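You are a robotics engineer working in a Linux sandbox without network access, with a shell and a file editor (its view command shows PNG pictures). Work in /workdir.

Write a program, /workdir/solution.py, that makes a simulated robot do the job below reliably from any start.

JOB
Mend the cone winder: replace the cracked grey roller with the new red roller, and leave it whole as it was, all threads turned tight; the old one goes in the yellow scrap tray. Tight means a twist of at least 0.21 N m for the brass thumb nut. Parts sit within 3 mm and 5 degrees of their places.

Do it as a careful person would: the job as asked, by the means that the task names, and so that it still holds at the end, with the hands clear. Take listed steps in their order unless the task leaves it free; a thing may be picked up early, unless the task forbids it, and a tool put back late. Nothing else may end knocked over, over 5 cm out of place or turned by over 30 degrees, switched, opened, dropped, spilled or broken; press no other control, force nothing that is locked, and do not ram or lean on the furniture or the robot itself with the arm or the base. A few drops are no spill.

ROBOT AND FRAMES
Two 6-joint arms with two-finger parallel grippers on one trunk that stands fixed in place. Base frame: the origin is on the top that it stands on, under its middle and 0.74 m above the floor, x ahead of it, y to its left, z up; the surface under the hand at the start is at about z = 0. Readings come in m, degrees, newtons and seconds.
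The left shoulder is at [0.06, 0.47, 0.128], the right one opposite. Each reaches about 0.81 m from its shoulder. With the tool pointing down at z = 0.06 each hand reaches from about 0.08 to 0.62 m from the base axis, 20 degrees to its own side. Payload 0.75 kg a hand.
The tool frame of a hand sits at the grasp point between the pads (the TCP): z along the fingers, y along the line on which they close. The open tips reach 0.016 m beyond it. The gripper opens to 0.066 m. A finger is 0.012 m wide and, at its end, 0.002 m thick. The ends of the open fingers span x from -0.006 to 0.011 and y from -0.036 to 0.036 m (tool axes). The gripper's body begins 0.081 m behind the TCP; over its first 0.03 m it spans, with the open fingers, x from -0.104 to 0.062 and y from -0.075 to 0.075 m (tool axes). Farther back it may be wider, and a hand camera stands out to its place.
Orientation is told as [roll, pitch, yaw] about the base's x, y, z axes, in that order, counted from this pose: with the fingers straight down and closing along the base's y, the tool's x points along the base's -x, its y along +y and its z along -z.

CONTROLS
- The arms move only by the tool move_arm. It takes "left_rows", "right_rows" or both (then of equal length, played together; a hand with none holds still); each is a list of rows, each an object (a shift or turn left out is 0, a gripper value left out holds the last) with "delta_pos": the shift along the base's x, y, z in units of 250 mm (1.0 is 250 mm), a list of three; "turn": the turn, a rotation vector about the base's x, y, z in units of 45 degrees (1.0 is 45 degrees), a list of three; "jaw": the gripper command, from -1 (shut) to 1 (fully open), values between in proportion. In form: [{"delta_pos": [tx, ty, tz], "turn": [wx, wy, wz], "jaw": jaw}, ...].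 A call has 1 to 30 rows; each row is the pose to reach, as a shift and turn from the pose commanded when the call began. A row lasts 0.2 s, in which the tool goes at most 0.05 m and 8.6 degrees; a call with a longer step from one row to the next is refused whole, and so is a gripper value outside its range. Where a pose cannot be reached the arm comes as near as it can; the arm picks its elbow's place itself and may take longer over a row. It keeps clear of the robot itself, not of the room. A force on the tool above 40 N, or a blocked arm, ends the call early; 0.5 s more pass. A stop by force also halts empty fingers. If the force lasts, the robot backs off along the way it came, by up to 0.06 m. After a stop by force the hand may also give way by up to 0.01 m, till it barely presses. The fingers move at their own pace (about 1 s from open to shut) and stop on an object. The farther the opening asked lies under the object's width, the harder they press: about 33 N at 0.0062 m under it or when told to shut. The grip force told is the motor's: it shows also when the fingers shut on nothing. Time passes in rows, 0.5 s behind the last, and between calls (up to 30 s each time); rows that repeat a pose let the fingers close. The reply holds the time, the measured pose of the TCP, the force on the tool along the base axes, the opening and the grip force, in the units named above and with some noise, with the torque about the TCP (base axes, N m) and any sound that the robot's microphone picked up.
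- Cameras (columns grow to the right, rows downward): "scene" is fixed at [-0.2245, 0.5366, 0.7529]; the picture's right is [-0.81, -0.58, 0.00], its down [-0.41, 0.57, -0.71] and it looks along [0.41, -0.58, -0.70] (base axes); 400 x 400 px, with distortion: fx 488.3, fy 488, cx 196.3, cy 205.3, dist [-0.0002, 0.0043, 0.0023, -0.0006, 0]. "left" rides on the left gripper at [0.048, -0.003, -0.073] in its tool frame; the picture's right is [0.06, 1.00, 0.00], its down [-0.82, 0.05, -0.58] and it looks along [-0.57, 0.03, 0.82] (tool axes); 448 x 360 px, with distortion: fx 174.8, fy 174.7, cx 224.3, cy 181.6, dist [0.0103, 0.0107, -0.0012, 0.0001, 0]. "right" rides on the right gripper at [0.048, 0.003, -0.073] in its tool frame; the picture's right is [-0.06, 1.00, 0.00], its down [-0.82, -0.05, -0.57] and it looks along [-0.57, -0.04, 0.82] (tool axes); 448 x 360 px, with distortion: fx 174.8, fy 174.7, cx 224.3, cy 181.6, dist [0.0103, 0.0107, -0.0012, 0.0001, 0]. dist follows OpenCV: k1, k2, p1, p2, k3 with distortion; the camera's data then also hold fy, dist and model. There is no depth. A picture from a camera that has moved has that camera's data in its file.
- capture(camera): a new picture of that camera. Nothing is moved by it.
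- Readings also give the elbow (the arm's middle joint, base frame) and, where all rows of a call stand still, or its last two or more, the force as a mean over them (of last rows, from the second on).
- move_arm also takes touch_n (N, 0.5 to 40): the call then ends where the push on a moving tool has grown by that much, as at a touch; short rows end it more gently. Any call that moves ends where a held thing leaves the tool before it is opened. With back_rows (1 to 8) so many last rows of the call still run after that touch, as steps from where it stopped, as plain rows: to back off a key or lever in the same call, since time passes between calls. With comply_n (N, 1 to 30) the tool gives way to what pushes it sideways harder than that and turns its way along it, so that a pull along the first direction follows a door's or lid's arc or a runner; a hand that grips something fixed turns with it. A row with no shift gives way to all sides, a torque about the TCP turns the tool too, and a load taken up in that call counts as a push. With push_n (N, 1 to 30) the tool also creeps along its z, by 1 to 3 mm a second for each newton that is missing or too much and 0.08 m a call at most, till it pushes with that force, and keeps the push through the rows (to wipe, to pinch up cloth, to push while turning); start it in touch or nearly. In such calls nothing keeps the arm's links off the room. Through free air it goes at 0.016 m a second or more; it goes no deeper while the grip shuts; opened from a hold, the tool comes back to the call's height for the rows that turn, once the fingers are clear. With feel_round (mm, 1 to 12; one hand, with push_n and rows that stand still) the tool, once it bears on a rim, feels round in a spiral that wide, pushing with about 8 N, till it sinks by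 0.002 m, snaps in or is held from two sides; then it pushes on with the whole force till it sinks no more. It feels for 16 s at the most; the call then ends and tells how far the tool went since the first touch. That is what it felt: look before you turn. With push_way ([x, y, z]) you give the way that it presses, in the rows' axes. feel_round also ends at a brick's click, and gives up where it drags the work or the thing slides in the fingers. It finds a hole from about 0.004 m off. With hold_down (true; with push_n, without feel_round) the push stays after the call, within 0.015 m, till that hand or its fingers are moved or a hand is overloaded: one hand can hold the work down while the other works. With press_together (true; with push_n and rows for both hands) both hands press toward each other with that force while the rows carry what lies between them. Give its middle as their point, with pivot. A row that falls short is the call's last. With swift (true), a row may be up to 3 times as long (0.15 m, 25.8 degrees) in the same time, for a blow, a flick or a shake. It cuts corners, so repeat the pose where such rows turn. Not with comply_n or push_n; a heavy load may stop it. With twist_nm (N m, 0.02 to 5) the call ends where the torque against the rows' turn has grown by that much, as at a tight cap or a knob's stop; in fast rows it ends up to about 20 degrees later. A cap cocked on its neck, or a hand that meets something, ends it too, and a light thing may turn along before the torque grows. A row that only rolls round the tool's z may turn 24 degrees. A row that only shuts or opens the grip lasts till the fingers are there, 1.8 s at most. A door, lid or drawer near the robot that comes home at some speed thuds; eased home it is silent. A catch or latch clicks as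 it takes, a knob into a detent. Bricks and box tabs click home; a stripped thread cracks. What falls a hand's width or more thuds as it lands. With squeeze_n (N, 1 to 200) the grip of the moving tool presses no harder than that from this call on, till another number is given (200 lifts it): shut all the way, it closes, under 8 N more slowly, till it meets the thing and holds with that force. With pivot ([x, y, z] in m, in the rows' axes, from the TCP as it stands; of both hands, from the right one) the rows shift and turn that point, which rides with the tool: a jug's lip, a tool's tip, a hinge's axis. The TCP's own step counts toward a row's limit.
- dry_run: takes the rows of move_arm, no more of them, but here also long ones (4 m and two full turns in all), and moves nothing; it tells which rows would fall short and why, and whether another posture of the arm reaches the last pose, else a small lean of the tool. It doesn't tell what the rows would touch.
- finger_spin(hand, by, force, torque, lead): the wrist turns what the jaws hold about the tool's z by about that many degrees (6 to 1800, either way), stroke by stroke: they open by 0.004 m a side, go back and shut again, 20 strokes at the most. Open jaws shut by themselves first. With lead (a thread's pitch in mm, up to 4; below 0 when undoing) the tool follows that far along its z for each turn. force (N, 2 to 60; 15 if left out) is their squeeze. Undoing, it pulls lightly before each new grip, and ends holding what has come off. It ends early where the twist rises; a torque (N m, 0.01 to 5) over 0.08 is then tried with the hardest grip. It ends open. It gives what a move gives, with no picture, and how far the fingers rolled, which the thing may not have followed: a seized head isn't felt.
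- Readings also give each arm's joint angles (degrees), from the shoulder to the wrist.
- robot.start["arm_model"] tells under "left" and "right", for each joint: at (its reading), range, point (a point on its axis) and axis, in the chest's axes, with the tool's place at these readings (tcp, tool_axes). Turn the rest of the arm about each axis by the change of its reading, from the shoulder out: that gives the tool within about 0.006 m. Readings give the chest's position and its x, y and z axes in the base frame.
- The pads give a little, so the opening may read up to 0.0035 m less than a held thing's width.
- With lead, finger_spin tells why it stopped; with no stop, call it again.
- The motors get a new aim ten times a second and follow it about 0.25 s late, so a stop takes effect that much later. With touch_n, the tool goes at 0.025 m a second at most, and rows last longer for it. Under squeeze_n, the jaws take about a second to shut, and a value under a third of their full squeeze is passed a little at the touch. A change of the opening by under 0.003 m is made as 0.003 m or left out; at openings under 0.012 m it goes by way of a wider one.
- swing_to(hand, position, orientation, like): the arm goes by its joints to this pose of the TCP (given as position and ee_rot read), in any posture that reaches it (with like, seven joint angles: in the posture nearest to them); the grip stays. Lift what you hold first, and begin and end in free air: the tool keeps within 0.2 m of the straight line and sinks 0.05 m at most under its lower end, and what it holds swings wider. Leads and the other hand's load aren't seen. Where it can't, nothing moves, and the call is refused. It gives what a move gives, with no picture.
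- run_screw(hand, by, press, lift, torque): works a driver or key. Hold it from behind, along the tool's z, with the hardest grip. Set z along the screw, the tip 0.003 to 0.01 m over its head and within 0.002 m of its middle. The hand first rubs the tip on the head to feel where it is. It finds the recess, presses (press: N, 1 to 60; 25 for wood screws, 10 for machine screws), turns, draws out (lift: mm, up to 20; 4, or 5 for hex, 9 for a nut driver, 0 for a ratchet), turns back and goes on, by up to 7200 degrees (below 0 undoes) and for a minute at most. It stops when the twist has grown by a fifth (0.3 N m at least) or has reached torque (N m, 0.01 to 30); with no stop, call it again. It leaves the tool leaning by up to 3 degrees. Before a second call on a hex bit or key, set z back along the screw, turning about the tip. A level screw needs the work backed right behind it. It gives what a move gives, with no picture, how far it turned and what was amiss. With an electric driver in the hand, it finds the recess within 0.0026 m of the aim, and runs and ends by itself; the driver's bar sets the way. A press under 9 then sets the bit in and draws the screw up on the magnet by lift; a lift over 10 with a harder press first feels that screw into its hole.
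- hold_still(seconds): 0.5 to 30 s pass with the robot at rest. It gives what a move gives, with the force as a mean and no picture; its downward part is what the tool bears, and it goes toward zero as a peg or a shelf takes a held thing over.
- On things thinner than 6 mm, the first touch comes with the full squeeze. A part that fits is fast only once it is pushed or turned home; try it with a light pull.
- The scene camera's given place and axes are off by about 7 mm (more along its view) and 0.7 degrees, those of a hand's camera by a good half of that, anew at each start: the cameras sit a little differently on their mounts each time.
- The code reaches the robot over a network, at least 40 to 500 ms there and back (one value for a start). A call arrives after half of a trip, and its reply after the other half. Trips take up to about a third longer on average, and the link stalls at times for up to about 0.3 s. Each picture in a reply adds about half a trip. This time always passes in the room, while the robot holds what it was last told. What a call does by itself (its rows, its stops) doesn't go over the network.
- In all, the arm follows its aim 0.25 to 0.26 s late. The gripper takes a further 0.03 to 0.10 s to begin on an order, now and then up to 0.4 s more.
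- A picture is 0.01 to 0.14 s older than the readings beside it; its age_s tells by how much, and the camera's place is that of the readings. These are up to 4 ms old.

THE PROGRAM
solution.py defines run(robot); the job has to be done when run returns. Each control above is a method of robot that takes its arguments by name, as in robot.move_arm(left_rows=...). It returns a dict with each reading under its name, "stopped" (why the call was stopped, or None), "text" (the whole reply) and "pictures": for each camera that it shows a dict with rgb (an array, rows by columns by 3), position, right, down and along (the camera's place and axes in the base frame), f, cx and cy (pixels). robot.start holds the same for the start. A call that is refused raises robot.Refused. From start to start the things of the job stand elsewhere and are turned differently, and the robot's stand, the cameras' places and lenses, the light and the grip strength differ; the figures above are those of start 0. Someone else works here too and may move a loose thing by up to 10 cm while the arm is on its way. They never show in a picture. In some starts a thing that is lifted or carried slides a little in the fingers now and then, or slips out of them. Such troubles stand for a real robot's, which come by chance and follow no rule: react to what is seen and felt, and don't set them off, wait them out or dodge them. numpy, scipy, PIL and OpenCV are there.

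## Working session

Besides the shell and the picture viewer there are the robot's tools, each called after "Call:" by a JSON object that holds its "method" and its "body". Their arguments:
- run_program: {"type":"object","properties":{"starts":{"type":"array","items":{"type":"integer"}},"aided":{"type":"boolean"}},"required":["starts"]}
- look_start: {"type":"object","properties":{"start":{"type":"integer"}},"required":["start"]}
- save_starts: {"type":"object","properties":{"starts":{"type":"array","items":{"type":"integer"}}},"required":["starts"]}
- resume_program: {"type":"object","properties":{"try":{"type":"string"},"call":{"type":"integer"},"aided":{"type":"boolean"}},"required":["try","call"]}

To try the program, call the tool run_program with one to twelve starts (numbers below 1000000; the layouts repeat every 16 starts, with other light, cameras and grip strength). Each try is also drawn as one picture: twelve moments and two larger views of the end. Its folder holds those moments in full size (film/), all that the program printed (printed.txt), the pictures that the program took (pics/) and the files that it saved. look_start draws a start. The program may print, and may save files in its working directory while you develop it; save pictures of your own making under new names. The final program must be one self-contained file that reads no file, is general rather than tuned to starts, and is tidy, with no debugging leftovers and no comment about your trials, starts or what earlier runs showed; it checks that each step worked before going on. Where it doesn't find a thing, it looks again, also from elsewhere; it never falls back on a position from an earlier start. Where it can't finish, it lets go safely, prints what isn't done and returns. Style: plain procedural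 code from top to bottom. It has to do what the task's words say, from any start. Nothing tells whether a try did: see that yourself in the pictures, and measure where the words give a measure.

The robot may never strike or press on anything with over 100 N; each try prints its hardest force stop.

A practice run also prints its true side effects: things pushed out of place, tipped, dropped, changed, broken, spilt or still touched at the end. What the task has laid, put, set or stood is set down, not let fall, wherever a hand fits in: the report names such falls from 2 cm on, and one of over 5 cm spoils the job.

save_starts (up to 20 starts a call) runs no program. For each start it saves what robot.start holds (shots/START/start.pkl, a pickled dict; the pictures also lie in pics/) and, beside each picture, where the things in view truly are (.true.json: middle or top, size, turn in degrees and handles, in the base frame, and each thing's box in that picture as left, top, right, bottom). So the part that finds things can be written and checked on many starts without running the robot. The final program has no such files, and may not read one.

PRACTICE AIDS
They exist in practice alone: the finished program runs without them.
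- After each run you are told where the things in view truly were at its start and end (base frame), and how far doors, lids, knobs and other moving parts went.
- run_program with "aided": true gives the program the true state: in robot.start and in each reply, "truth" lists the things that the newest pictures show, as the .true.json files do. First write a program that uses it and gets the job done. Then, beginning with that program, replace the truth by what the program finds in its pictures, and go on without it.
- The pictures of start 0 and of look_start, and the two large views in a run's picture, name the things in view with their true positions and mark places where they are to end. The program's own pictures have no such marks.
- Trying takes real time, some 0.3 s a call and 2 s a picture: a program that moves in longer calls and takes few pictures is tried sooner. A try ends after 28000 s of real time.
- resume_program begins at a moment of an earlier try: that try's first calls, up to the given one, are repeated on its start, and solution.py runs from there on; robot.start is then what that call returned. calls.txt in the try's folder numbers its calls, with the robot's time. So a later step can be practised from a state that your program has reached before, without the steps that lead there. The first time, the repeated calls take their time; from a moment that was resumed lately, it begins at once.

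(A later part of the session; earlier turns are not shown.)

View /workdir/pics/final_closeups.png

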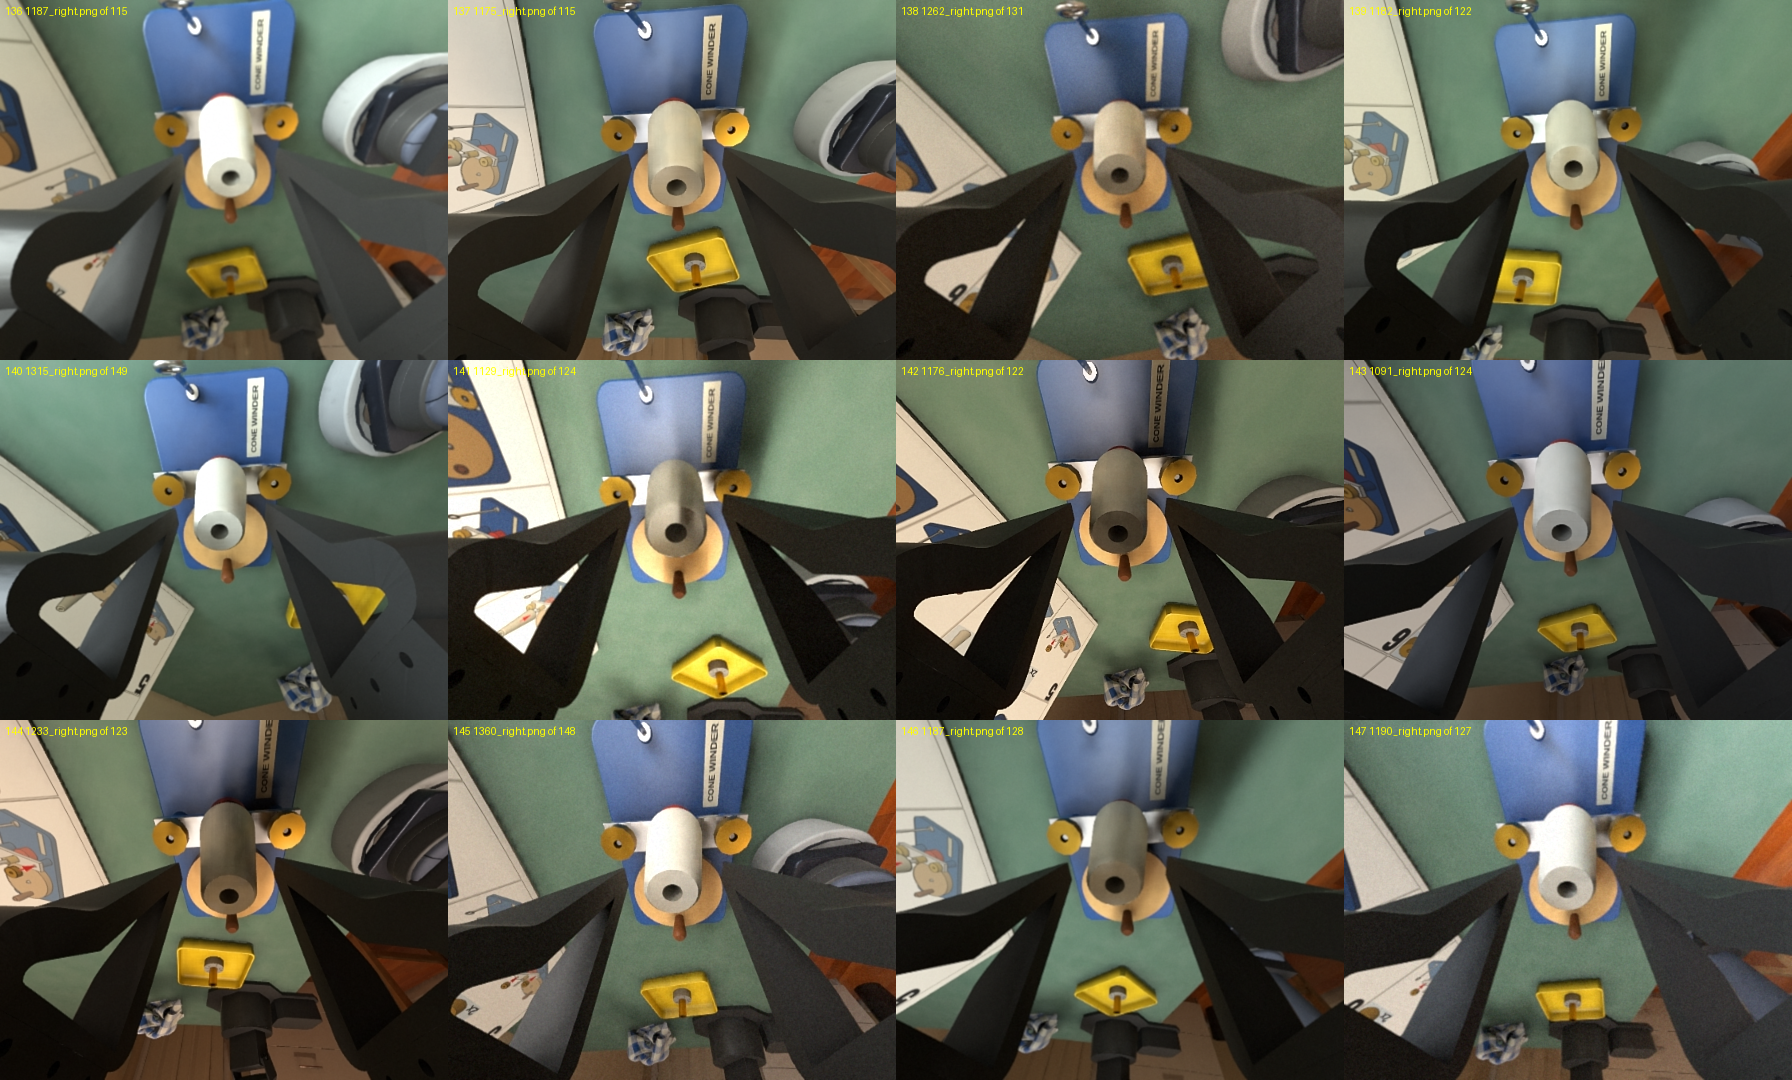

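Call:
{"method": "run_program", "body": {"starts": [148,149,150,151,152,153,154,155,156,157,158,159]}}

```text
start 148: the program ran to its end; ended at 2423 s after 1137 calls; force stops 0; side effects: none; picture: runs/089_start148/film.png
truly, at the start (base frame, m): blue winder base middle [0.18, 0.004, 0.052], turned -93.0 degrees; crank wheel middle [0.182, 0.049, 0.043], turned -93.0 degrees; new red roller middle [0.122, -0.272, 0.03], turned -127.0 degrees; bridge bar middle [0.178, -0.024, 0.044], turned -93.0 degrees; cream winding core middle [0.178, -0.024, 0.099], turned -93.0 degrees; brass thumb nut middle [0.131, -0.021, 0.055], turned -93.0 degrees; brass thumb nut middle [0.225, -0.026, 0.055], turned -93.0 degrees; cracked grey roller middle [0.178, -0.024, 0.042], turned -93.0 degrees; scrap top [0.156, 0.265, 0.004], turned -122.0 degrees; cone winder leaflet middle [0.438, -0.067, 0.133], turned -99.0 degrees; spares board middle [0.122, -0.272, 0.003], turned -127.0 degrees; yellow scrap tray middle [0.156, 0.265, 0.013], turned -122.0 degrees
truly, at the end (base frame, m): blue winder base middle [0.179, 0.002, 0.052], turned -93.0 degrees; crank wheel middle [0.181, 0.047, 0.043], turned -93.0 degrees; new red roller middle [0.178, -0.025, 0.042], turned -125.0 degrees; bridge bar middle [0.177, -0.025, 0.044], turned -93.0 degrees; cream winding core middle [0.177, -0.026, 0.099], turned -93.0 degrees; brass thumb nut middle [0.13, -0.023, 0.055], turned 128.0 degrees; brass thumb nut middle [0.224, -0.028, 0.055], turned 116.0 degrees; cracked grey roller middle [0.156, 0.265, 0.028], turned 9.0 degrees; scrap top [0.156, 0.265, 0.004], turned -122.0 degrees; yellow scrap tray middle [0.156, 0.265, 0.013], turned -122.0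 degrees; spares board middle [0.122, -0.272, 0.003], turned -127.0 degrees; blue towel middle [0.29, 0.566, 0.026], its own corners [[0.234, 0.48, 0.009], [0.267, 0.535, 0.001], [0.325, 0.65, 0.001], [0.23, 0.53, 0.014]], 16% lying open; cone winder leaflet middle [0.438, -0.067, 0.133], turned -99.0 degrees
Trouble: the near nut slipped.
The far nut is tight: the wrist read 0.41 N m.
The near nut is tight: the wrist read 0.41 N m.
The winder is mended.

start 149: the program ran to its end; ended at 2250 s after 1205 calls; force stops 0; side effects: none; picture: runs/089_start149/film.png
truly, at the start (base frame, m): blue winder base middle [0.158, 0.001, 0.052], turned -75.0 degrees; crank wheel middle [0.146, 0.045, 0.043], turned -75.0 degrees; new red roller middle [0.165, -0.223, 0.03], turned -112.0 degrees; bridge bar middle [0.165, -0.025, 0.044], turned -75.0 degrees; cream winding core middle [0.165, -0.025, 0.099], turned -75.0 degrees; brass thumb nut middle [0.119, -0.037, 0.055], turned -75.0 degrees; brass thumb nut middle [0.21, -0.013, 0.055], turned -75.0 degrees; cracked grey roller middle [0.165, -0.025, 0.042], turned -75.0 degrees; scrap top [0.123, 0.271, 0.004], turned -84.0 degrees; cone winder leaflet middle [0.416, -0.078, 0.133], turned -78.0 degrees; spares board middle [0.165, -0.223, 0.003], turned -112.0 degrees; yellow scrap tray middle [0.123, 0.271, 0.013], turned -84.0 degrees
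truly, at the end (base frame, m): blue winder base middle [0.157, 0.0, 0.052], turned -75.0 degrees; crank wheel middle [0.146, 0.044, 0.043], turned -75.0 degrees; new red roller middle [0.165, -0.027, 0.042], turned -97.0 degrees; bridge bar middle [0.165, -0.026, 0.044], turned -75.0 degrees; cream winding core middle [0.164, -0.027, 0.099], turned -75.0 degrees; brass thumb nut middle [0.119, -0.038, 0.055], turned 91.0 degrees; brass thumb nut middle [0.21, -0.015, 0.055], turned 151.0 degrees; cracked grey roller middle [0.121, 0.272, 0.028], turned 25.0 degrees; scrap top [0.123, 0.271, 0.004], turned -84.0 degrees; yellow scrap tray middle [0.123, 0.271, 0.013], turned -84.0 degrees; spares board middle [0.165, -0.223, 0.003], turned -112.0 degrees; blue towel middle [0.29, 0.566, 0.026], its own corners [[0.234, 0.48, 0.009], [0.267, 0.535, 0.001], [0.325, 0.65, 0.001], [0.23, 0.53, 0.014]], 16% lying open; cone winder leaflet middle [0.416, -0.078, 0.133], turned -78.0 degrees
The far nut is tight: the wrist read 0.40 N m.
The near nut is tight: the wrist read 0.41 N m.
Trouble: the core has shifted in the fingers.
The winder is mended.

start 150: the program ran to its end; ended at 2730 s after 1269 calls; force stops 0; side effects: none; picture: runs/089_start150/film.png
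truly, at the start (base frame, m): blue winder base middle [0.145, -0.085, 0.052], turned -82.0 degrees; crank wheel middle [0.139, -0.04, 0.043], turned -82.0 degrees; new red roller middle [0.038, -0.288, 0.03], turned -92.0 degrees; bridge bar middle [0.149, -0.112, 0.044], turned -82.0 degrees; cream winding core middle [0.149, -0.112, 0.099], turned -82.0 degrees; brass thumb nut middle [0.102, -0.118, 0.055], turned -82.0 degrees; brass thumb nut middle [0.195, -0.106, 0.055], turned -82.0 degrees; cracked grey roller middle [0.149, -0.112, 0.042], turned -82.0 degrees; scrap top [0.039, 0.25, 0.004], turned -85.0 degrees; cone winder leaflet middle [0.373, -0.115, 0.133], turned -88.0 degrees; blue towel middle [0.24, 0.516, 0.026], its own corners [[0.184, 0.43, 0.009], [0.217, 0.485, 0.001], [0.275, 0.6, 0.001], [0.18, 0.48, 0.014]], 16% lying open; spares board middle [0.038, -0.288, 0.003], turned -92.0 degrees
truly, at the end (base frame, m): blue winder base middle [0.143, -0.089, 0.052], turned -83.0 degrees; crank wheel middle [0.138, -0.044, 0.043], turned -83.0 degrees; new red roller middle [0.146, -0.117, 0.042], turned -85.0 degrees; bridge bar middle [0.146, -0.117, 0.044], turned -83.0 degrees; cream winding core middle [0.146, -0.117, 0.099], turned -82.0 degrees; brass thumb nut middle [0.1, -0.122, 0.055], turned -144.0 degrees; brass thumb nut middle [0.193, -0.111, 0.055], turned 40.0 degrees; cracked grey roller middle [0.037, 0.25, 0.028], turned -7.0 degrees; scrap top [0.039, 0.25, 0.004], turned -85.0 degrees; spares board middle [0.038, -0.288, 0.003], turned -92.0 degrees; yellow scrap tray middle [0.039, 0.25, 0.013], turned -85.0 degrees; cone winder leaflet middle [0.373, -0.115, 0.133], turned -88.0 degrees
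The far nut is tight: the wrist read 0.40 N m.
The near nut is tight: the wrist read 0.49 N m.
Trouble: the core has shifted in the fingers.
The winder is mended.

start 151: the program ran to its end; ended at 2315 s after 1113 calls; force stops 0; side effects: none; picture: runs/089_start151/film.png
truly, at the start (base frame, m): blue winder base middle [0.169, -0.115, 0.052], turned -109.0 degrees; crank wheel middle [0.184, -0.072, 0.043], turned -109.0 degrees; new red roller middle [0.204, -0.368, 0.03], turned -69.0 degrees; bridge bar middle [0.16, -0.141, 0.044], turned -109.0 degrees; cream winding core middle [0.16, -0.141, 0.099], turned -109.0 degrees; brass thumb nut middle [0.116, -0.125, 0.055], turned -109.0 degrees; brass thumb nut middle [0.205, -0.156, 0.055], turned -109.0 degrees; cracked grey roller middle [0.16, -0.141, 0.042], turned -109.0 degrees; scrap top [0.158, 0.228, 0.004], turned -114.0 degrees; blue towel middle [0.29, 0.466, 0.026], its own corners [[0.234, 0.38, 0.009], [0.267, 0.435, 0.001], [0.325, 0.55, 0.001], [0.23, 0.43, 0.014]], 16% lying open; cone winder leaflet middle [0.435, -0.156, 0.133], turned -97.0 degrees; spares board middle [0.204, -0.368, 0.003], turned -69.0 degrees; yellow scrap tray middle [0.158, 0.228, 0.013], turned -114.0 degrees
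truly, at the end (base frame, m): blue winder base middle [0.166, -0.122, 0.052], turned -106.0 degrees; crank wheel middle [0.178, -0.078, 0.043], turned -106.0 degrees; new red roller middle [0.158, -0.148, 0.042], turned -84.0 degrees; bridge bar middle [0.158, -0.148, 0.044], turned -106.0 degrees; cream winding core middle [0.158, -0.148, 0.099], turned -106.0 degrees; brass thumb nut middle [0.113, -0.135, 0.055], turned 117.0 degrees; brass thumb nut middle [0.203, -0.161, 0.055], turned 99.0 degrees; cracked grey roller middle [0.156, 0.228, 0.028], turned -4.0 degrees; scrap top [0.158, 0.228, 0.004], turned -114.0 degrees; spares board middle [0.204, -0.368, 0.003], turned -69.0 degrees; blue towel middle [0.29, 0.466, 0.026], its own corners [[0.234, 0.38, 0.009], [0.267, 0.435, 0.001], [0.325, 0.55, 0.001], [0.23, 0.43, 0.014]], 16% lying open; yellow scrap tray middle [0.158, 0.228, 0.013], turned -114.0 degrees; cone winder leaflet middle [0.435, -0.156, 0.133], turned -97.0 degrees
The far nut is tight: the wrist read 0.41 N m.
The near nut is tight: the wrist read 0.48 N m.
The winder is mended.

start 152: the program ran to its end; ended at 2145 s after 1116 calls; force stops 0; side effects: none; picture: runs/089_start152/film.png
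truly, at the start (base frame, m): blue winder base middle [0.166, 0.008, 0.052], turned -92.0 degrees; crank wheel middle [0.168, 0.053, 0.043], turned -92.0 degrees; new red roller middle [0.114, -0.26, 0.03], turned -107.0 degrees; bridge bar middle [0.165, -0.02, 0.044], turned -92.0 degrees; cream winding core middle [0.165, -0.02, 0.099], turned -92.0 degrees; brass thumb nut middle [0.118, -0.018, 0.055], turned -92.0 degrees; brass thumb nut middle [0.212, -0.022, 0.055], turned -92.0 degrees; cracked grey roller middle [0.165, -0.02, 0.042], turned -92.0 degrees; scrap top [0.195, 0.311, 0.004], turned -78.0 degrees; cone winder leaflet middle [0.418, -0.001, 0.133], turned -92.0 degrees; spares board middle [0.114, -0.26, 0.003], turned -107.0 degrees; yellow scrap tray middle [0.195, 0.311, 0.013], turned -78.0 degrees
truly, at the end (base frame, m): blue winder base middle [0.166, 0.007, 0.052], turned -93.0 degrees; crank wheel middle [0.168, 0.052, 0.043], turned -93.0 degrees; new red roller middle [0.165, -0.021, 0.042], turned -116.0 degrees; bridge bar middle [0.165, -0.021, 0.044], turned -93.0 degrees; cream winding core middle [0.165, -0.021, 0.099], turned -93.0 degrees; brass thumb nut middle [0.118, -0.019, 0.055], turned 131.0 degrees; brass thumb nut middle [0.212, -0.023, 0.055], turned 128.0 degrees; cracked grey roller middle [0.194, 0.312, 0.028], turned 21.0 degrees; scrap top [0.195, 0.311, 0.004], turned -78.0 degrees; yellow scrap tray middle [0.195, 0.311, 0.013], turned -78.0 degrees; spares board middle [0.114, -0.26, 0.003], turned -107.0 degrees; blue towel middle [0.29, 0.566, 0.026], its own corners [[0.234, 0.48, 0.009], [0.267, 0.535, 0.001], [0.325, 0.65, 0.001], [0.23, 0.53, 0.014]], 16% lying open; cone winder leaflet middle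 [0.418, -0.001, 0.133], turned -92.0 degrees
The far nut is tight: the wrist read 0.49 N m.
The near nut is tight: the wrist read 0.39 N m.
The winder is mended.

start 153: the program ran to its end; ended at 2504 s after 1128 calls; force stops 0; side effects: none; picture: runs/089_start153/film.png
truly, at the start (base frame, m): blue winder base middle [0.188, 0.035, 0.052], turned -85.0 degrees; crank wheel middle [0.184, 0.08, 0.043], turned -85.0 degrees; new red roller middle [0.108, -0.241, 0.03], turned -69.0 degrees; bridge bar middle [0.19, 0.008, 0.044], turned -85.0 degrees; cream winding core middle [0.19, 0.008, 0.099], turned -85.0 degrees; brass thumb nut middle [0.144, 0.004, 0.055], turned -85.0 degrees; brass thumb nut middle [0.237, 0.012, 0.055], turned -85.0 degrees; cracked grey roller middle [0.19, 0.008, 0.042], turned -85.0 degrees; scrap top [0.141, 0.266, 0.004], turned -65.0 degrees; cone winder leaflet middle [0.43, -0.029, 0.133], turned -104.0 degrees; yellow scrap tray middle [0.141, 0.266, 0.013], turned -65.0 degrees; spares board middle [0.108, -0.241, 0.003], turned -69.0 degrees
truly, at the end (base frame, m): blue winder base middle [0.188, 0.033, 0.052], turned -86.0 degrees; crank wheel middle [0.185, 0.078, 0.043], turned -86.0 degrees; new red roller middle [0.19, 0.006, 0.042], turned -63.0 degrees; bridge bar middle [0.19, 0.006, 0.044], turned -86.0 degrees; cream winding core middle [0.19, 0.006, 0.099], turned -85.0 degrees; brass thumb nut middle [0.143, 0.003, 0.055], turned 136.0 degrees; brass thumb nut middle [0.237, 0.01, 0.055], turned 124.0 degrees; cracked grey roller middle [0.141, 0.265, 0.028], turned 8.0 degrees; scrap top [0.142, 0.265, 0.004], turned -65.0 degrees; yellow scrap tray middle [0.142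, 0.265, 0.013], turned -65.0 degrees; spares board middle [0.107, -0.241, 0.003], turned -69.0 degrees; blue towel middle [0.29, 0.566, 0.026], its own corners [[0.234, 0.48, 0.009], [0.267, 0.535, 0.001], [0.325, 0.65, 0.001], [0.23, 0.53, 0.014]], 16% lying open; cone winder leaflet middle [0.43, -0.029, 0.133], turned -104.0 degrees
The far nut is tight: the wrist read 0.49 N m.
The near nut is tight: the wrist read 0.43 N m.
The winder is mended.

start 154: the program ran to its end; ended at 2705 s after 1174 calls; force stops 0; side effects: none; picture: runs/089_start154/film.png
truly, at the start (base frame, m): blue winder base middle [0.178, 0.034, 0.052], turned -116.0 degrees; crank wheel middle [0.198, 0.075, 0.043], turned -116.0 degrees; new red roller middle [0.105, -0.246, 0.03], turned -79.0 degrees; bridge bar middle [0.166, 0.009, 0.044], turned -116.0 degrees; cream winding core middle [0.166, 0.009, 0.099], turned -116.0 degrees; brass thumb nut middle [0.124, 0.03, 0.055], turned -116.0 degrees; brass thumb nut middle [0.209, -0.011, 0.055], turned -116.0 degrees; cracked grey roller middle [0.166, 0.009, 0.042], turned -116.0 degrees; scrap top [0.214, 0.289, 0.004], turned -100.0 degrees; cone winder leaflet middle [0.434, -0.035, 0.133], turned -93.0 degrees; yellow scrap tray middle [0.214, 0.289, 0.013], turned -100.0 degrees; spares board middle [0.105, -0.246, 0.003], turned -79.0 degrees
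truly, at the end (base frame, m): blue winder base middle [0.177, 0.03, 0.052], turned -115.0 degrees; crank wheel middle [0.196, 0.071, 0.043], turned -115.0 degrees; new red roller middle [0.166, 0.005, 0.042], turned -107.0 degrees; bridge bar middle [0.166, 0.005, 0.044], turned -115.0 degrees; cream winding core middle [0.166, 0.005, 0.099], turned -106.0 degrees; brass thumb nut middle [0.123, 0.025, 0.055], turned 16.0 degrees; brass thumb nut middle [0.209, -0.014, 0.055], turned 50.0 degrees; cracked grey roller middle [0.212, 0.291, 0.028], turned 8.0 degrees; scrap top [0.214, 0.289, 0.004], turned -100.0 degrees; yellow scrap tray middle [0.214, 0.289, 0.013], turned -100.0 degrees; spares board middle [0.105, -0.246, 0.003], turned -79.0 degrees; blue towel middle [0.29, 0.566, 0.026], its own corners [[0.234, 0.48, 0.009], [0.267, 0.535, 0.001], [0.325, 0.65, 0.001], [0.23, 0.53, 0.014]], 16% lying open; cone winder leaflet middle [0.434, -0.035, 0.133], turned -93.0 degrees
The far nut is tight: the wrist read 0.47 N m.
The near nut is tight: the wrist read 0.43 N m.
The winder is mended.

start 155: the program ran to its end; ended at 2323 s after 1131 calls; force stops 0; side effects: none; picture: runs/089_start155/film.png
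truly, at the start (base frame, m): blue winder base middle [0.169, -0.015, 0.052], turned -73.0 degrees; crank wheel middle [0.156, 0.028, 0.043], turned -73.0 degrees; new red roller middle [0.159, -0.259, 0.03], turned -74.0 degrees; bridge bar middle [0.177, -0.041, 0.044], turned -73.0 degrees; cream winding core middle [0.177, -0.041, 0.099], turned -73.0 degrees; brass thumb nut middle [0.132, -0.055, 0.055], turned -73.0 degrees; brass thumb nut middle [0.222, -0.028, 0.055], turned -73.0 degrees; cracked grey roller middle [0.177, -0.041, 0.042], turned -73.0 degrees; scrap top [0.201, 0.265, 0.004], turned -85.0 degrees; cone winder leaflet middle [0.434, -0.015, 0.133], turned -88.0 degrees; yellow scrap tray middle [0.201, 0.265, 0.013], turned -85.0 degrees; spares board middle [0.159, -0.259, 0.003], turned -74.0 degrees
truly, at the end (base frame, m): blue winder base middle [0.169, -0.016, 0.052], turned -73.0 degrees; crank wheel middle [0.156, 0.027, 0.043], turned -73.0 degrees; new red roller middle [0.176, -0.042, 0.042], turned -57.0 degrees; bridge bar middle [0.177, -0.041, 0.044], turned -73.0 degrees; cream winding core middle [0.177, -0.042, 0.099], turned -73.0 degrees; brass thumb nut middle [0.132, -0.056, 0.055], turned 147.0 degrees; brass thumb nut middle [0.222, -0.029, 0.055], turned 152.0 degrees; cracked grey roller middle [0.2, 0.266, 0.028], turned 39.0 degrees; scrap top [0.201, 0.265, 0.004], turned -85.0 degrees; yellow scrap tray middle [0.201, 0.265, 0.013], turned -85.0 degrees; spares board middle [0.159, -0.259, 0.003], turned -74.0 degrees; cone winder leaflet middle [0.434, -0.015, 0.133], turned -88.0 degrees
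The far nut is tight: the wrist read 0.42 N m.
The near nut is tight: the wrist read 0.42 N m.
The winder is mended.

start 156: the program ran to its end; ended at 2105 s after 1121 calls; force stops 0; side effects: none; picture: runs/089_start156/film.png
truly, at the start (base frame, m): blue winder base middle [0.173, 0.006, 0.052], turned -122.0 degrees; crank wheel middle [0.197, 0.045, 0.043], turned -122.0 degrees; new red roller middle [0.123, -0.224, 0.03], turned -84.0 degrees; bridge bar middle [0.159, -0.017, 0.044], turned -122.0 degrees; cream winding core middle [0.159, -0.017, 0.099], turned -122.0 degrees; brass thumb nut middle [0.119, 0.008, 0.055], turned -122.0 degrees; brass thumb nut middle [0.199, -0.042, 0.055], turned -122.0 degrees; cracked grey roller middle [0.159, -0.017, 0.042], turned -122.0 degrees; scrap top [0.12, 0.257, 0.004], turned -123.0 degrees; cone winder leaflet middle [0.439, -0.065, 0.133], turned -91.0 degrees; spares board middle [0.123, -0.224, 0.003], turned -84.0 degrees; yellow scrap tray middle [0.12, 0.257, 0.013], turned -123.0 degrees
truly, at the end (base frame, m): blue winder base middle [0.173, 0.005, 0.052], turned -122.0 degrees; crank wheel middle [0.197, 0.043, 0.043], turned -122.0 degrees; new red roller middle [0.159, -0.019, 0.042], turned -117.0 degrees; bridge bar middle [0.159, -0.018, 0.044], turned -122.0 degrees; cream winding core middle [0.159, -0.019, 0.099], turned -121.0 degrees; brass thumb nut middle [0.119, 0.006, 0.055], turned 8.0 degrees; brass thumb nut middle [0.199, -0.043, 0.055], turned 104.0 degrees; cracked grey roller middle [0.119, 0.258, 0.028], turned -18.0 degrees; scrap top [0.12, 0.256, 0.004], turned -123.0 degrees; yellow scrap tray middle [0.12, 0.256, 0.013],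 turned -123.0 degrees; spares board middle [0.124, -0.223, 0.003], turned -84.0 degrees; cone winder leaflet middle [0.439, -0.065, 0.133], turned -91.0 degrees
The far nut is tight: the wrist read 0.47 N m.
The near nut is tight: the wrist read 0.54 N m.
The winder is mended.

start 157: the program ran to its end; ended at 2282 s after 1083 calls; force stops 0; side effects: none; picture: runs/089_start157/film.png
truly, at the start (base frame, m): blue winder base middle [0.184, -0.122, 0.052], turned -89.0 degrees; crank wheel middle [0.183, -0.077, 0.043], turned -89.0 degrees; new red roller middle [0.161, -0.335, 0.03], turned -55.0 degrees; bridge bar middle [0.184, -0.149, 0.044], turned -89.0 degrees; cream winding core middle [0.184, -0.149, 0.099], turned -89.0 degrees; brass thumb nut middle [0.137, -0.15, 0.055], turned -89.0 degrees; brass thumb nut middle [0.231, -0.148, 0.055], turned -89.0 degrees; cracked grey roller middle [0.184, -0.149, 0.042], turned -89.0 degrees; scrap top [0.104, 0.218, 0.004], turned -130.0 degrees; blue towel middle [0.29, 0.466, 0.026], its own corners [[0.234, 0.38, 0.009], [0.267, 0.435, 0.001], [0.325, 0.55, 0.001], [0.23, 0.43, 0.014]], 16% lying open; spares board middle [0.161, -0.335, 0.003], turned -55.0 degrees; cone winder leaflet middle [0.417, -0.056, 0.133], turned -94.0 degrees; yellow scrap tray middle [0.104, 0.218, 0.013], turned -130.0 degrees
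truly, at the end (base frame, m): blue winder base middle [0.184, -0.124, 0.052], turned -90.0 degrees; crank wheel middle [0.183, -0.079, 0.043], turned -89.0 degrees; new red roller middle [0.184, -0.152, 0.042], turned -67.0 degrees; bridge bar middle [0.184, -0.152, 0.044], turned -90.0 degrees; cream winding core middle [0.183, -0.152, 0.099], turned -89.0 degrees; brass thumb nut middle [0.137, -0.152, 0.055], turned 129.0 degrees; brass thumb nut middle [0.231, -0.151, 0.055], turned 116.0 degrees; cracked grey roller middle [0.103, 0.217, 0.028], turned -6.0 degrees; scrap top [0.104, 0.218, 0.004], turned -130.0 degrees; blue towel middle [0.29, 0.466, 0.026], its own corners [[0.234, 0.38, 0.009], [0.267, 0.435, 0.001], [0.325, 0.55, 0.001], [0.23, 0.43, 0.014]], 16% lying open; spares board middle [0.16, -0.335, 0.003], turned -55.0 degrees; yellow scrap tray middle [0.104, 0.218, 0.013], turned -130.0 degrees; cone winder leaflet middle [0.417, -0.056, 0.133], turned -94.0 degrees
The far nut is tight: the wrist read 0.43 N m.
The near nut is tight: the wrist read 0.53 N m.
The winder is mended.

start 158: the program ran to its end; ended at 2099 s after 1097 calls; force stops 0; side effects: none; picture: runs/089_start158/film.png
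truly, at the start (base frame, m): blue winder base middle [0.181, -0.075, 0.052], turned -99.0 degrees; crank wheel middle [0.189, -0.03, 0.043], turned -99.0 degrees; new red roller middle [0.18, -0.326, 0.03], turned -70.0 degrees; bridge bar middle [0.177, -0.102, 0.044], turned -99.0 degrees; cream winding core middle [0.177, -0.102, 0.099], turned -99.0 degrees; brass thumb nut middle [0.131, -0.094, 0.055], turned -99.0 degrees; brass thumb nut middle [0.223, -0.109, 0.055], turned -99.0 degrees; cracked grey roller middle [0.177, -0.102, 0.042], turned -99.0 degrees; scrap top [0.106, 0.243, 0.004], turned -111.0 degrees; blue towel middle [0.29, 0.516, 0.026], its own corners [[0.234, 0.43, 0.009], [0.267, 0.485, 0.001], [0.325, 0.6, 0.001], [0.23, 0.48, 0.014]], 16% lying open; spares board middle [0.18, -0.326, 0.003], turned -70.0 degrees; cone winder leaflet middle [0.422, 0.007, 0.133], turned -80.0 degrees
truly, at the end (base frame, m): blue winder base middle [0.181, -0.077, 0.052], turned -100.0 degrees; crank wheel middle [0.189, -0.033, 0.043], turned -100.0 degrees; new red roller middle [0.176, -0.104, 0.042], turned -77.0 degrees; bridge bar middle [0.175, -0.104, 0.044], turned -100.0 degrees; cream winding core middle [0.176, -0.104, 0.099], turned -100.0 degrees; brass thumb nut middle [0.13, -0.096, 0.055], turned 65.0 degrees; brass thumb nut middle [0.222, -0.112, 0.055], turned 126.0 degrees; cracked grey roller middle [0.104, 0.244, 0.028], turned -10.0 degrees; scrap top [0.106, 0.243, 0.004], turned -111.0 degrees; spares board middle [0.18, -0.326, 0.003], turned -70.0 degrees; blue towel middle [0.29, 0.516, 0.026], its own corners [[0.234, 0.43, 0.009], [0.267, 0.485, 0.001], [0.325, 0.6, 0.001], [0.23, 0.48, 0.014]], 16% lying open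; yellow scrap tray middle [0.106, 0.243, 0.013], turned -111.0 degrees; cone winder leaflet middle [0.422, 0.007, 0.133], turned -80.0 degrees
The far nut is tight: the wrist read 0.45 N m.
The near nut is tight: the wrist read 0.45 N m.
The winder is mended.

start 159: the program ran to its end; ended at 1992 s after 1051 calls; force stops 0; side effects: none; picture: runs/089_start159/film.png
truly, at the start (base frame, m): blue winder base middle [0.185, -0.103, 0.052], turned -96.0 degrees; crank wheel middle [0.19, -0.059, 0.043], turned -96.0 degrees; new red roller middle [0.219, -0.371, 0.03], turned -101.0 degrees; bridge bar middle [0.182, -0.131, 0.044], turned -96.0 degrees; cream winding core middle [0.182, -0.131, 0.099], turned -96.0 degrees; brass thumb nut middle [0.135, -0.126, 0.055], turned -96.0 degrees; brass thumb nut middle [0.228, -0.136, 0.055], turned -96.0 degrees; cracked grey roller middle [0.182, -0.131, 0.042], turned -96.0 degrees; scrap top [0.218, 0.229, 0.004], turned -74.0 degrees; blue towel middle [0.29, 0.466, 0.026], its own corners [[0.234, 0.38, 0.009], [0.267, 0.435, 0.001], [0.325, 0.55, 0.001], [0.23, 0.43, 0.014]], 16% lying open; spares board middle [0.219, -0.371, 0.003], turned -101.0 degrees; cone winder leaflet middle [0.417, -0.103, 0.133], turned -92.0 degrees; yellow scrap tray middle [0.218, 0.229, 0.013], turned -74.0 degrees
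truly, at the end (base frame, m): blue winder base middle [0.185, -0.104, 0.052], turned -96.0 degrees; crank wheel middle [0.19, -0.059, 0.043], turned -96.0 degrees; new red roller middle [0.182, -0.131, 0.042], turned -115.0 degrees; bridge bar middle [0.182, -0.131, 0.044], turned -96.0 degrees; cream winding core middle [0.182, -0.131, 0.099], turned -96.0 degrees; brass thumb nut middle [0.135, -0.126, 0.055], turned 126.0 degrees; brass thumb nut middle [0.228, -0.136, 0.055], turned 125.0 degrees; cracked grey roller middle [0.216, 0.229, 0.028], turned 14.0 degrees; scrap top [0.218, 0.229, 0.004], turned -74.0 degrees; spares board middle [0.219, -0.371, 0.003], turned -101.0 degrees; blue towel middle [0.29, 0.466, 0.026], its own corners [[0.234, 0.38, 0.009], [0.267, 0.435, 0.001], [0.325, 0.55, 0.001], [0.23, 0.43, 0.014]], 16% lying open; yellow scrap tray middle [0.218, 0.229, 0.013], turned -74.0 degrees; cone winder leaflet middle [0.417, -0.103, 0.133], turned -92.0 degrees
The far nut is tight: the wrist read 0.53 N m.
The near nut is tight: the wrist read 0.40 N m.
The winder is mended.
```

```bash
cd /workdir && cmp solution.py runs/089_start159/solution.py && cmp solution.py runs/088_start136/solution.py && echo same && python3 - <<'E'
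import glob,re
from PIL import Image,ImageDraw
m=Image.new('RGB',(4*448,3*360))
for k,s in enumerate(range(148,160)):
    fs=sorted(glob.glob(f'runs/089_start{s}/pics/*right*.png'),key=lambda f:int(re.findall(r'(\d+)_',f.split('/')[-1])[0]))
    im=Image.open(fs[-1]).convert('RGB');ImageDraw.Draw(im).text((5,5),f'{s}',fill='yellow')
    m.paste(im,(k%4*448,k//4*360))
m.save('pics/final_closeups2.png')
E
grep -h "wrist read" runs/08[89]_start*/printed.txt | grep -oE "0\.[0-9]+" | sort | sed -n '1p;$p'; grep -H Trouble runs/08[89]_start*/printed.txt; tail -22 solution.py
```

```text
same
0.39
0.54
runs/088_start142/printed.txt:Trouble: the red roller slipped.
runs/088_start145/printed.txt:Trouble: the far nut slipped.
runs/088_start147/printed.txt:Trouble: the core slipped.
runs/089_start148/printed.txt:Trouble: the near nut slipped.
runs/089_start149/printed.txt:Trouble: the core has shifted in the fingers.
runs/089_start150/printed.txt:Trouble: the core has shifted in the fingers.
            if attempt and name:
                recover(job, arm, name)
            step(job, arm, name)
            return True
        except (Trouble, arm.robot.Refused) as trouble:
            print("Trouble: %s." % trouble)
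    give_up(job, arm, name)
    return False


def run(robot):
    # What is known of the parts: the lifts of those on the winder, where over their seats they were seen to sit, the
    # forms and poses of the loose ones, where each is to be put down, and which may not stand upright; and the tray's
    # bodies, once it is found.
    job = SimpleNamespace(left=make_arm(robot, "left"), right=make_arm(robot, "right"),
                          fitted={name: 0.0 for name in PARTS if name != "red roller"}, centres={}, places={},
                          spots={}, unsure={"red roller"}, tray=[])
    for done, (_, step, side, name) in enumerate(STEPS):
        if not carry_out(job, step, getattr(job, side), name):
            print("Not done: %s." % "; ".join(text for text, *_ in STEPS[done:]))
            return
    print("The winder is mended.")
```

View /workdir/pics/final_closeups2.png

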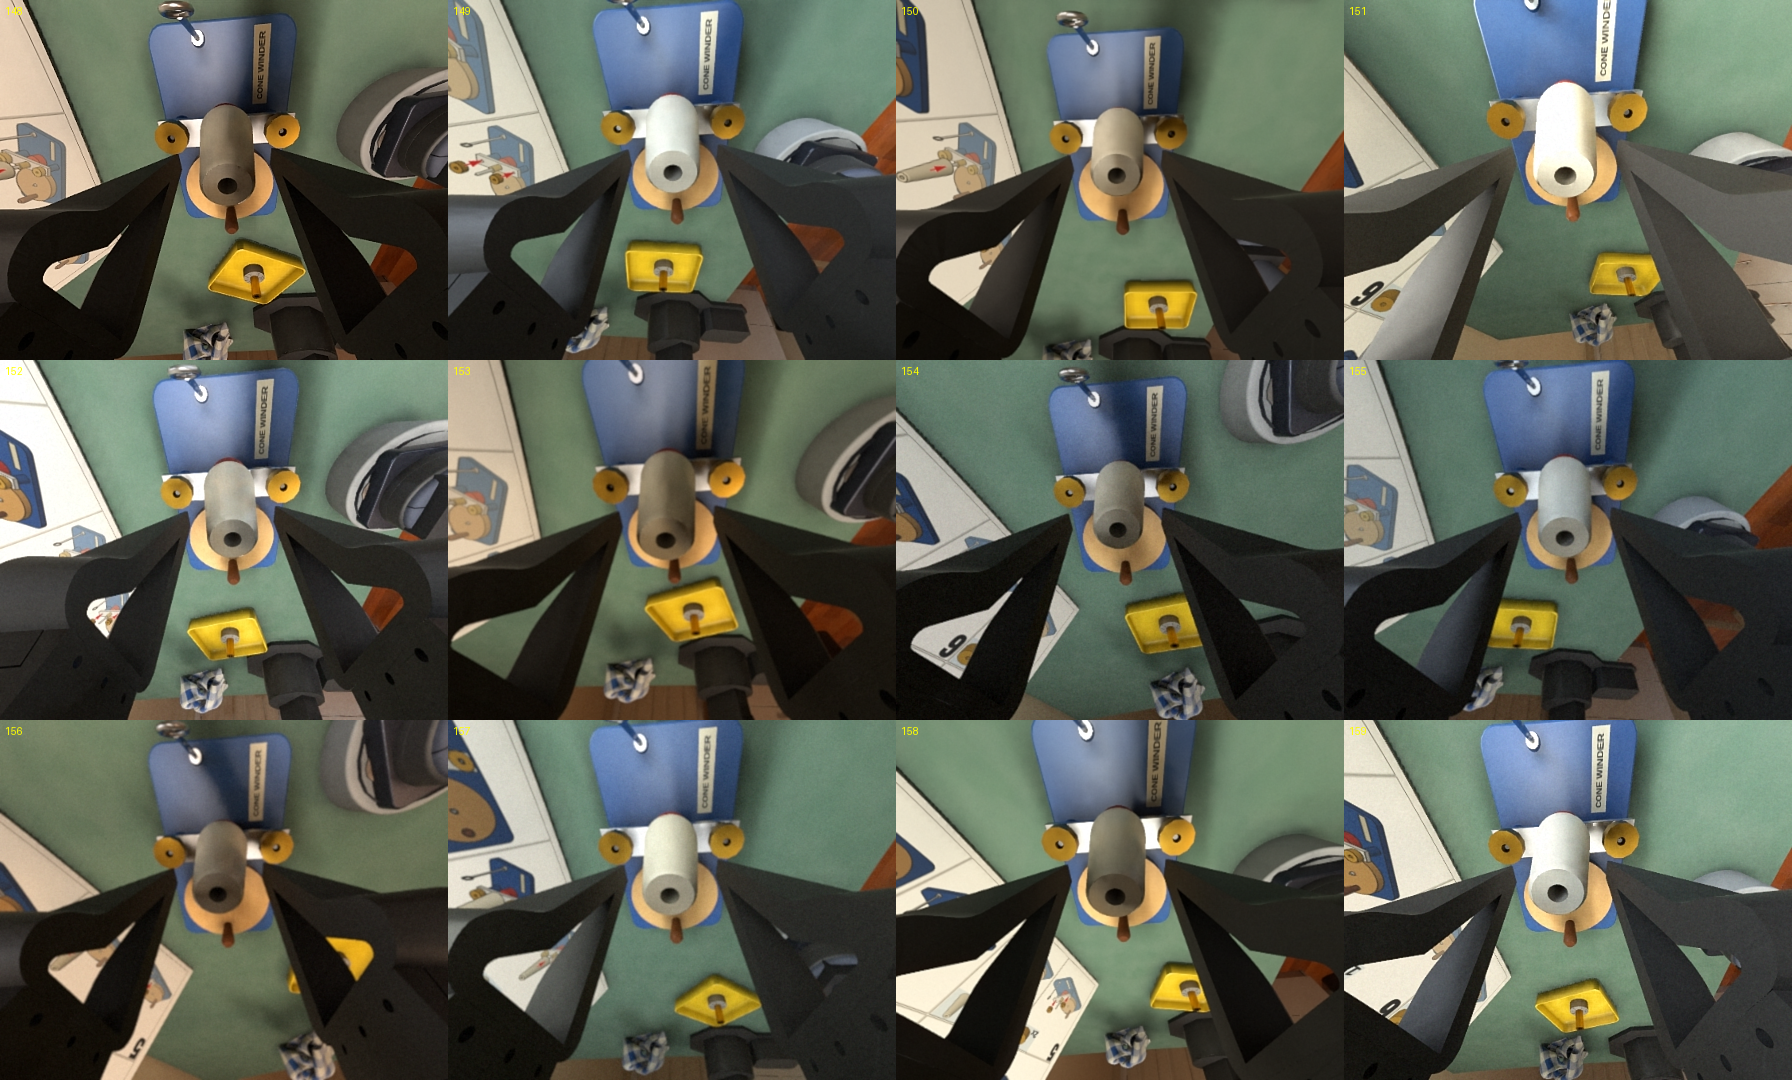

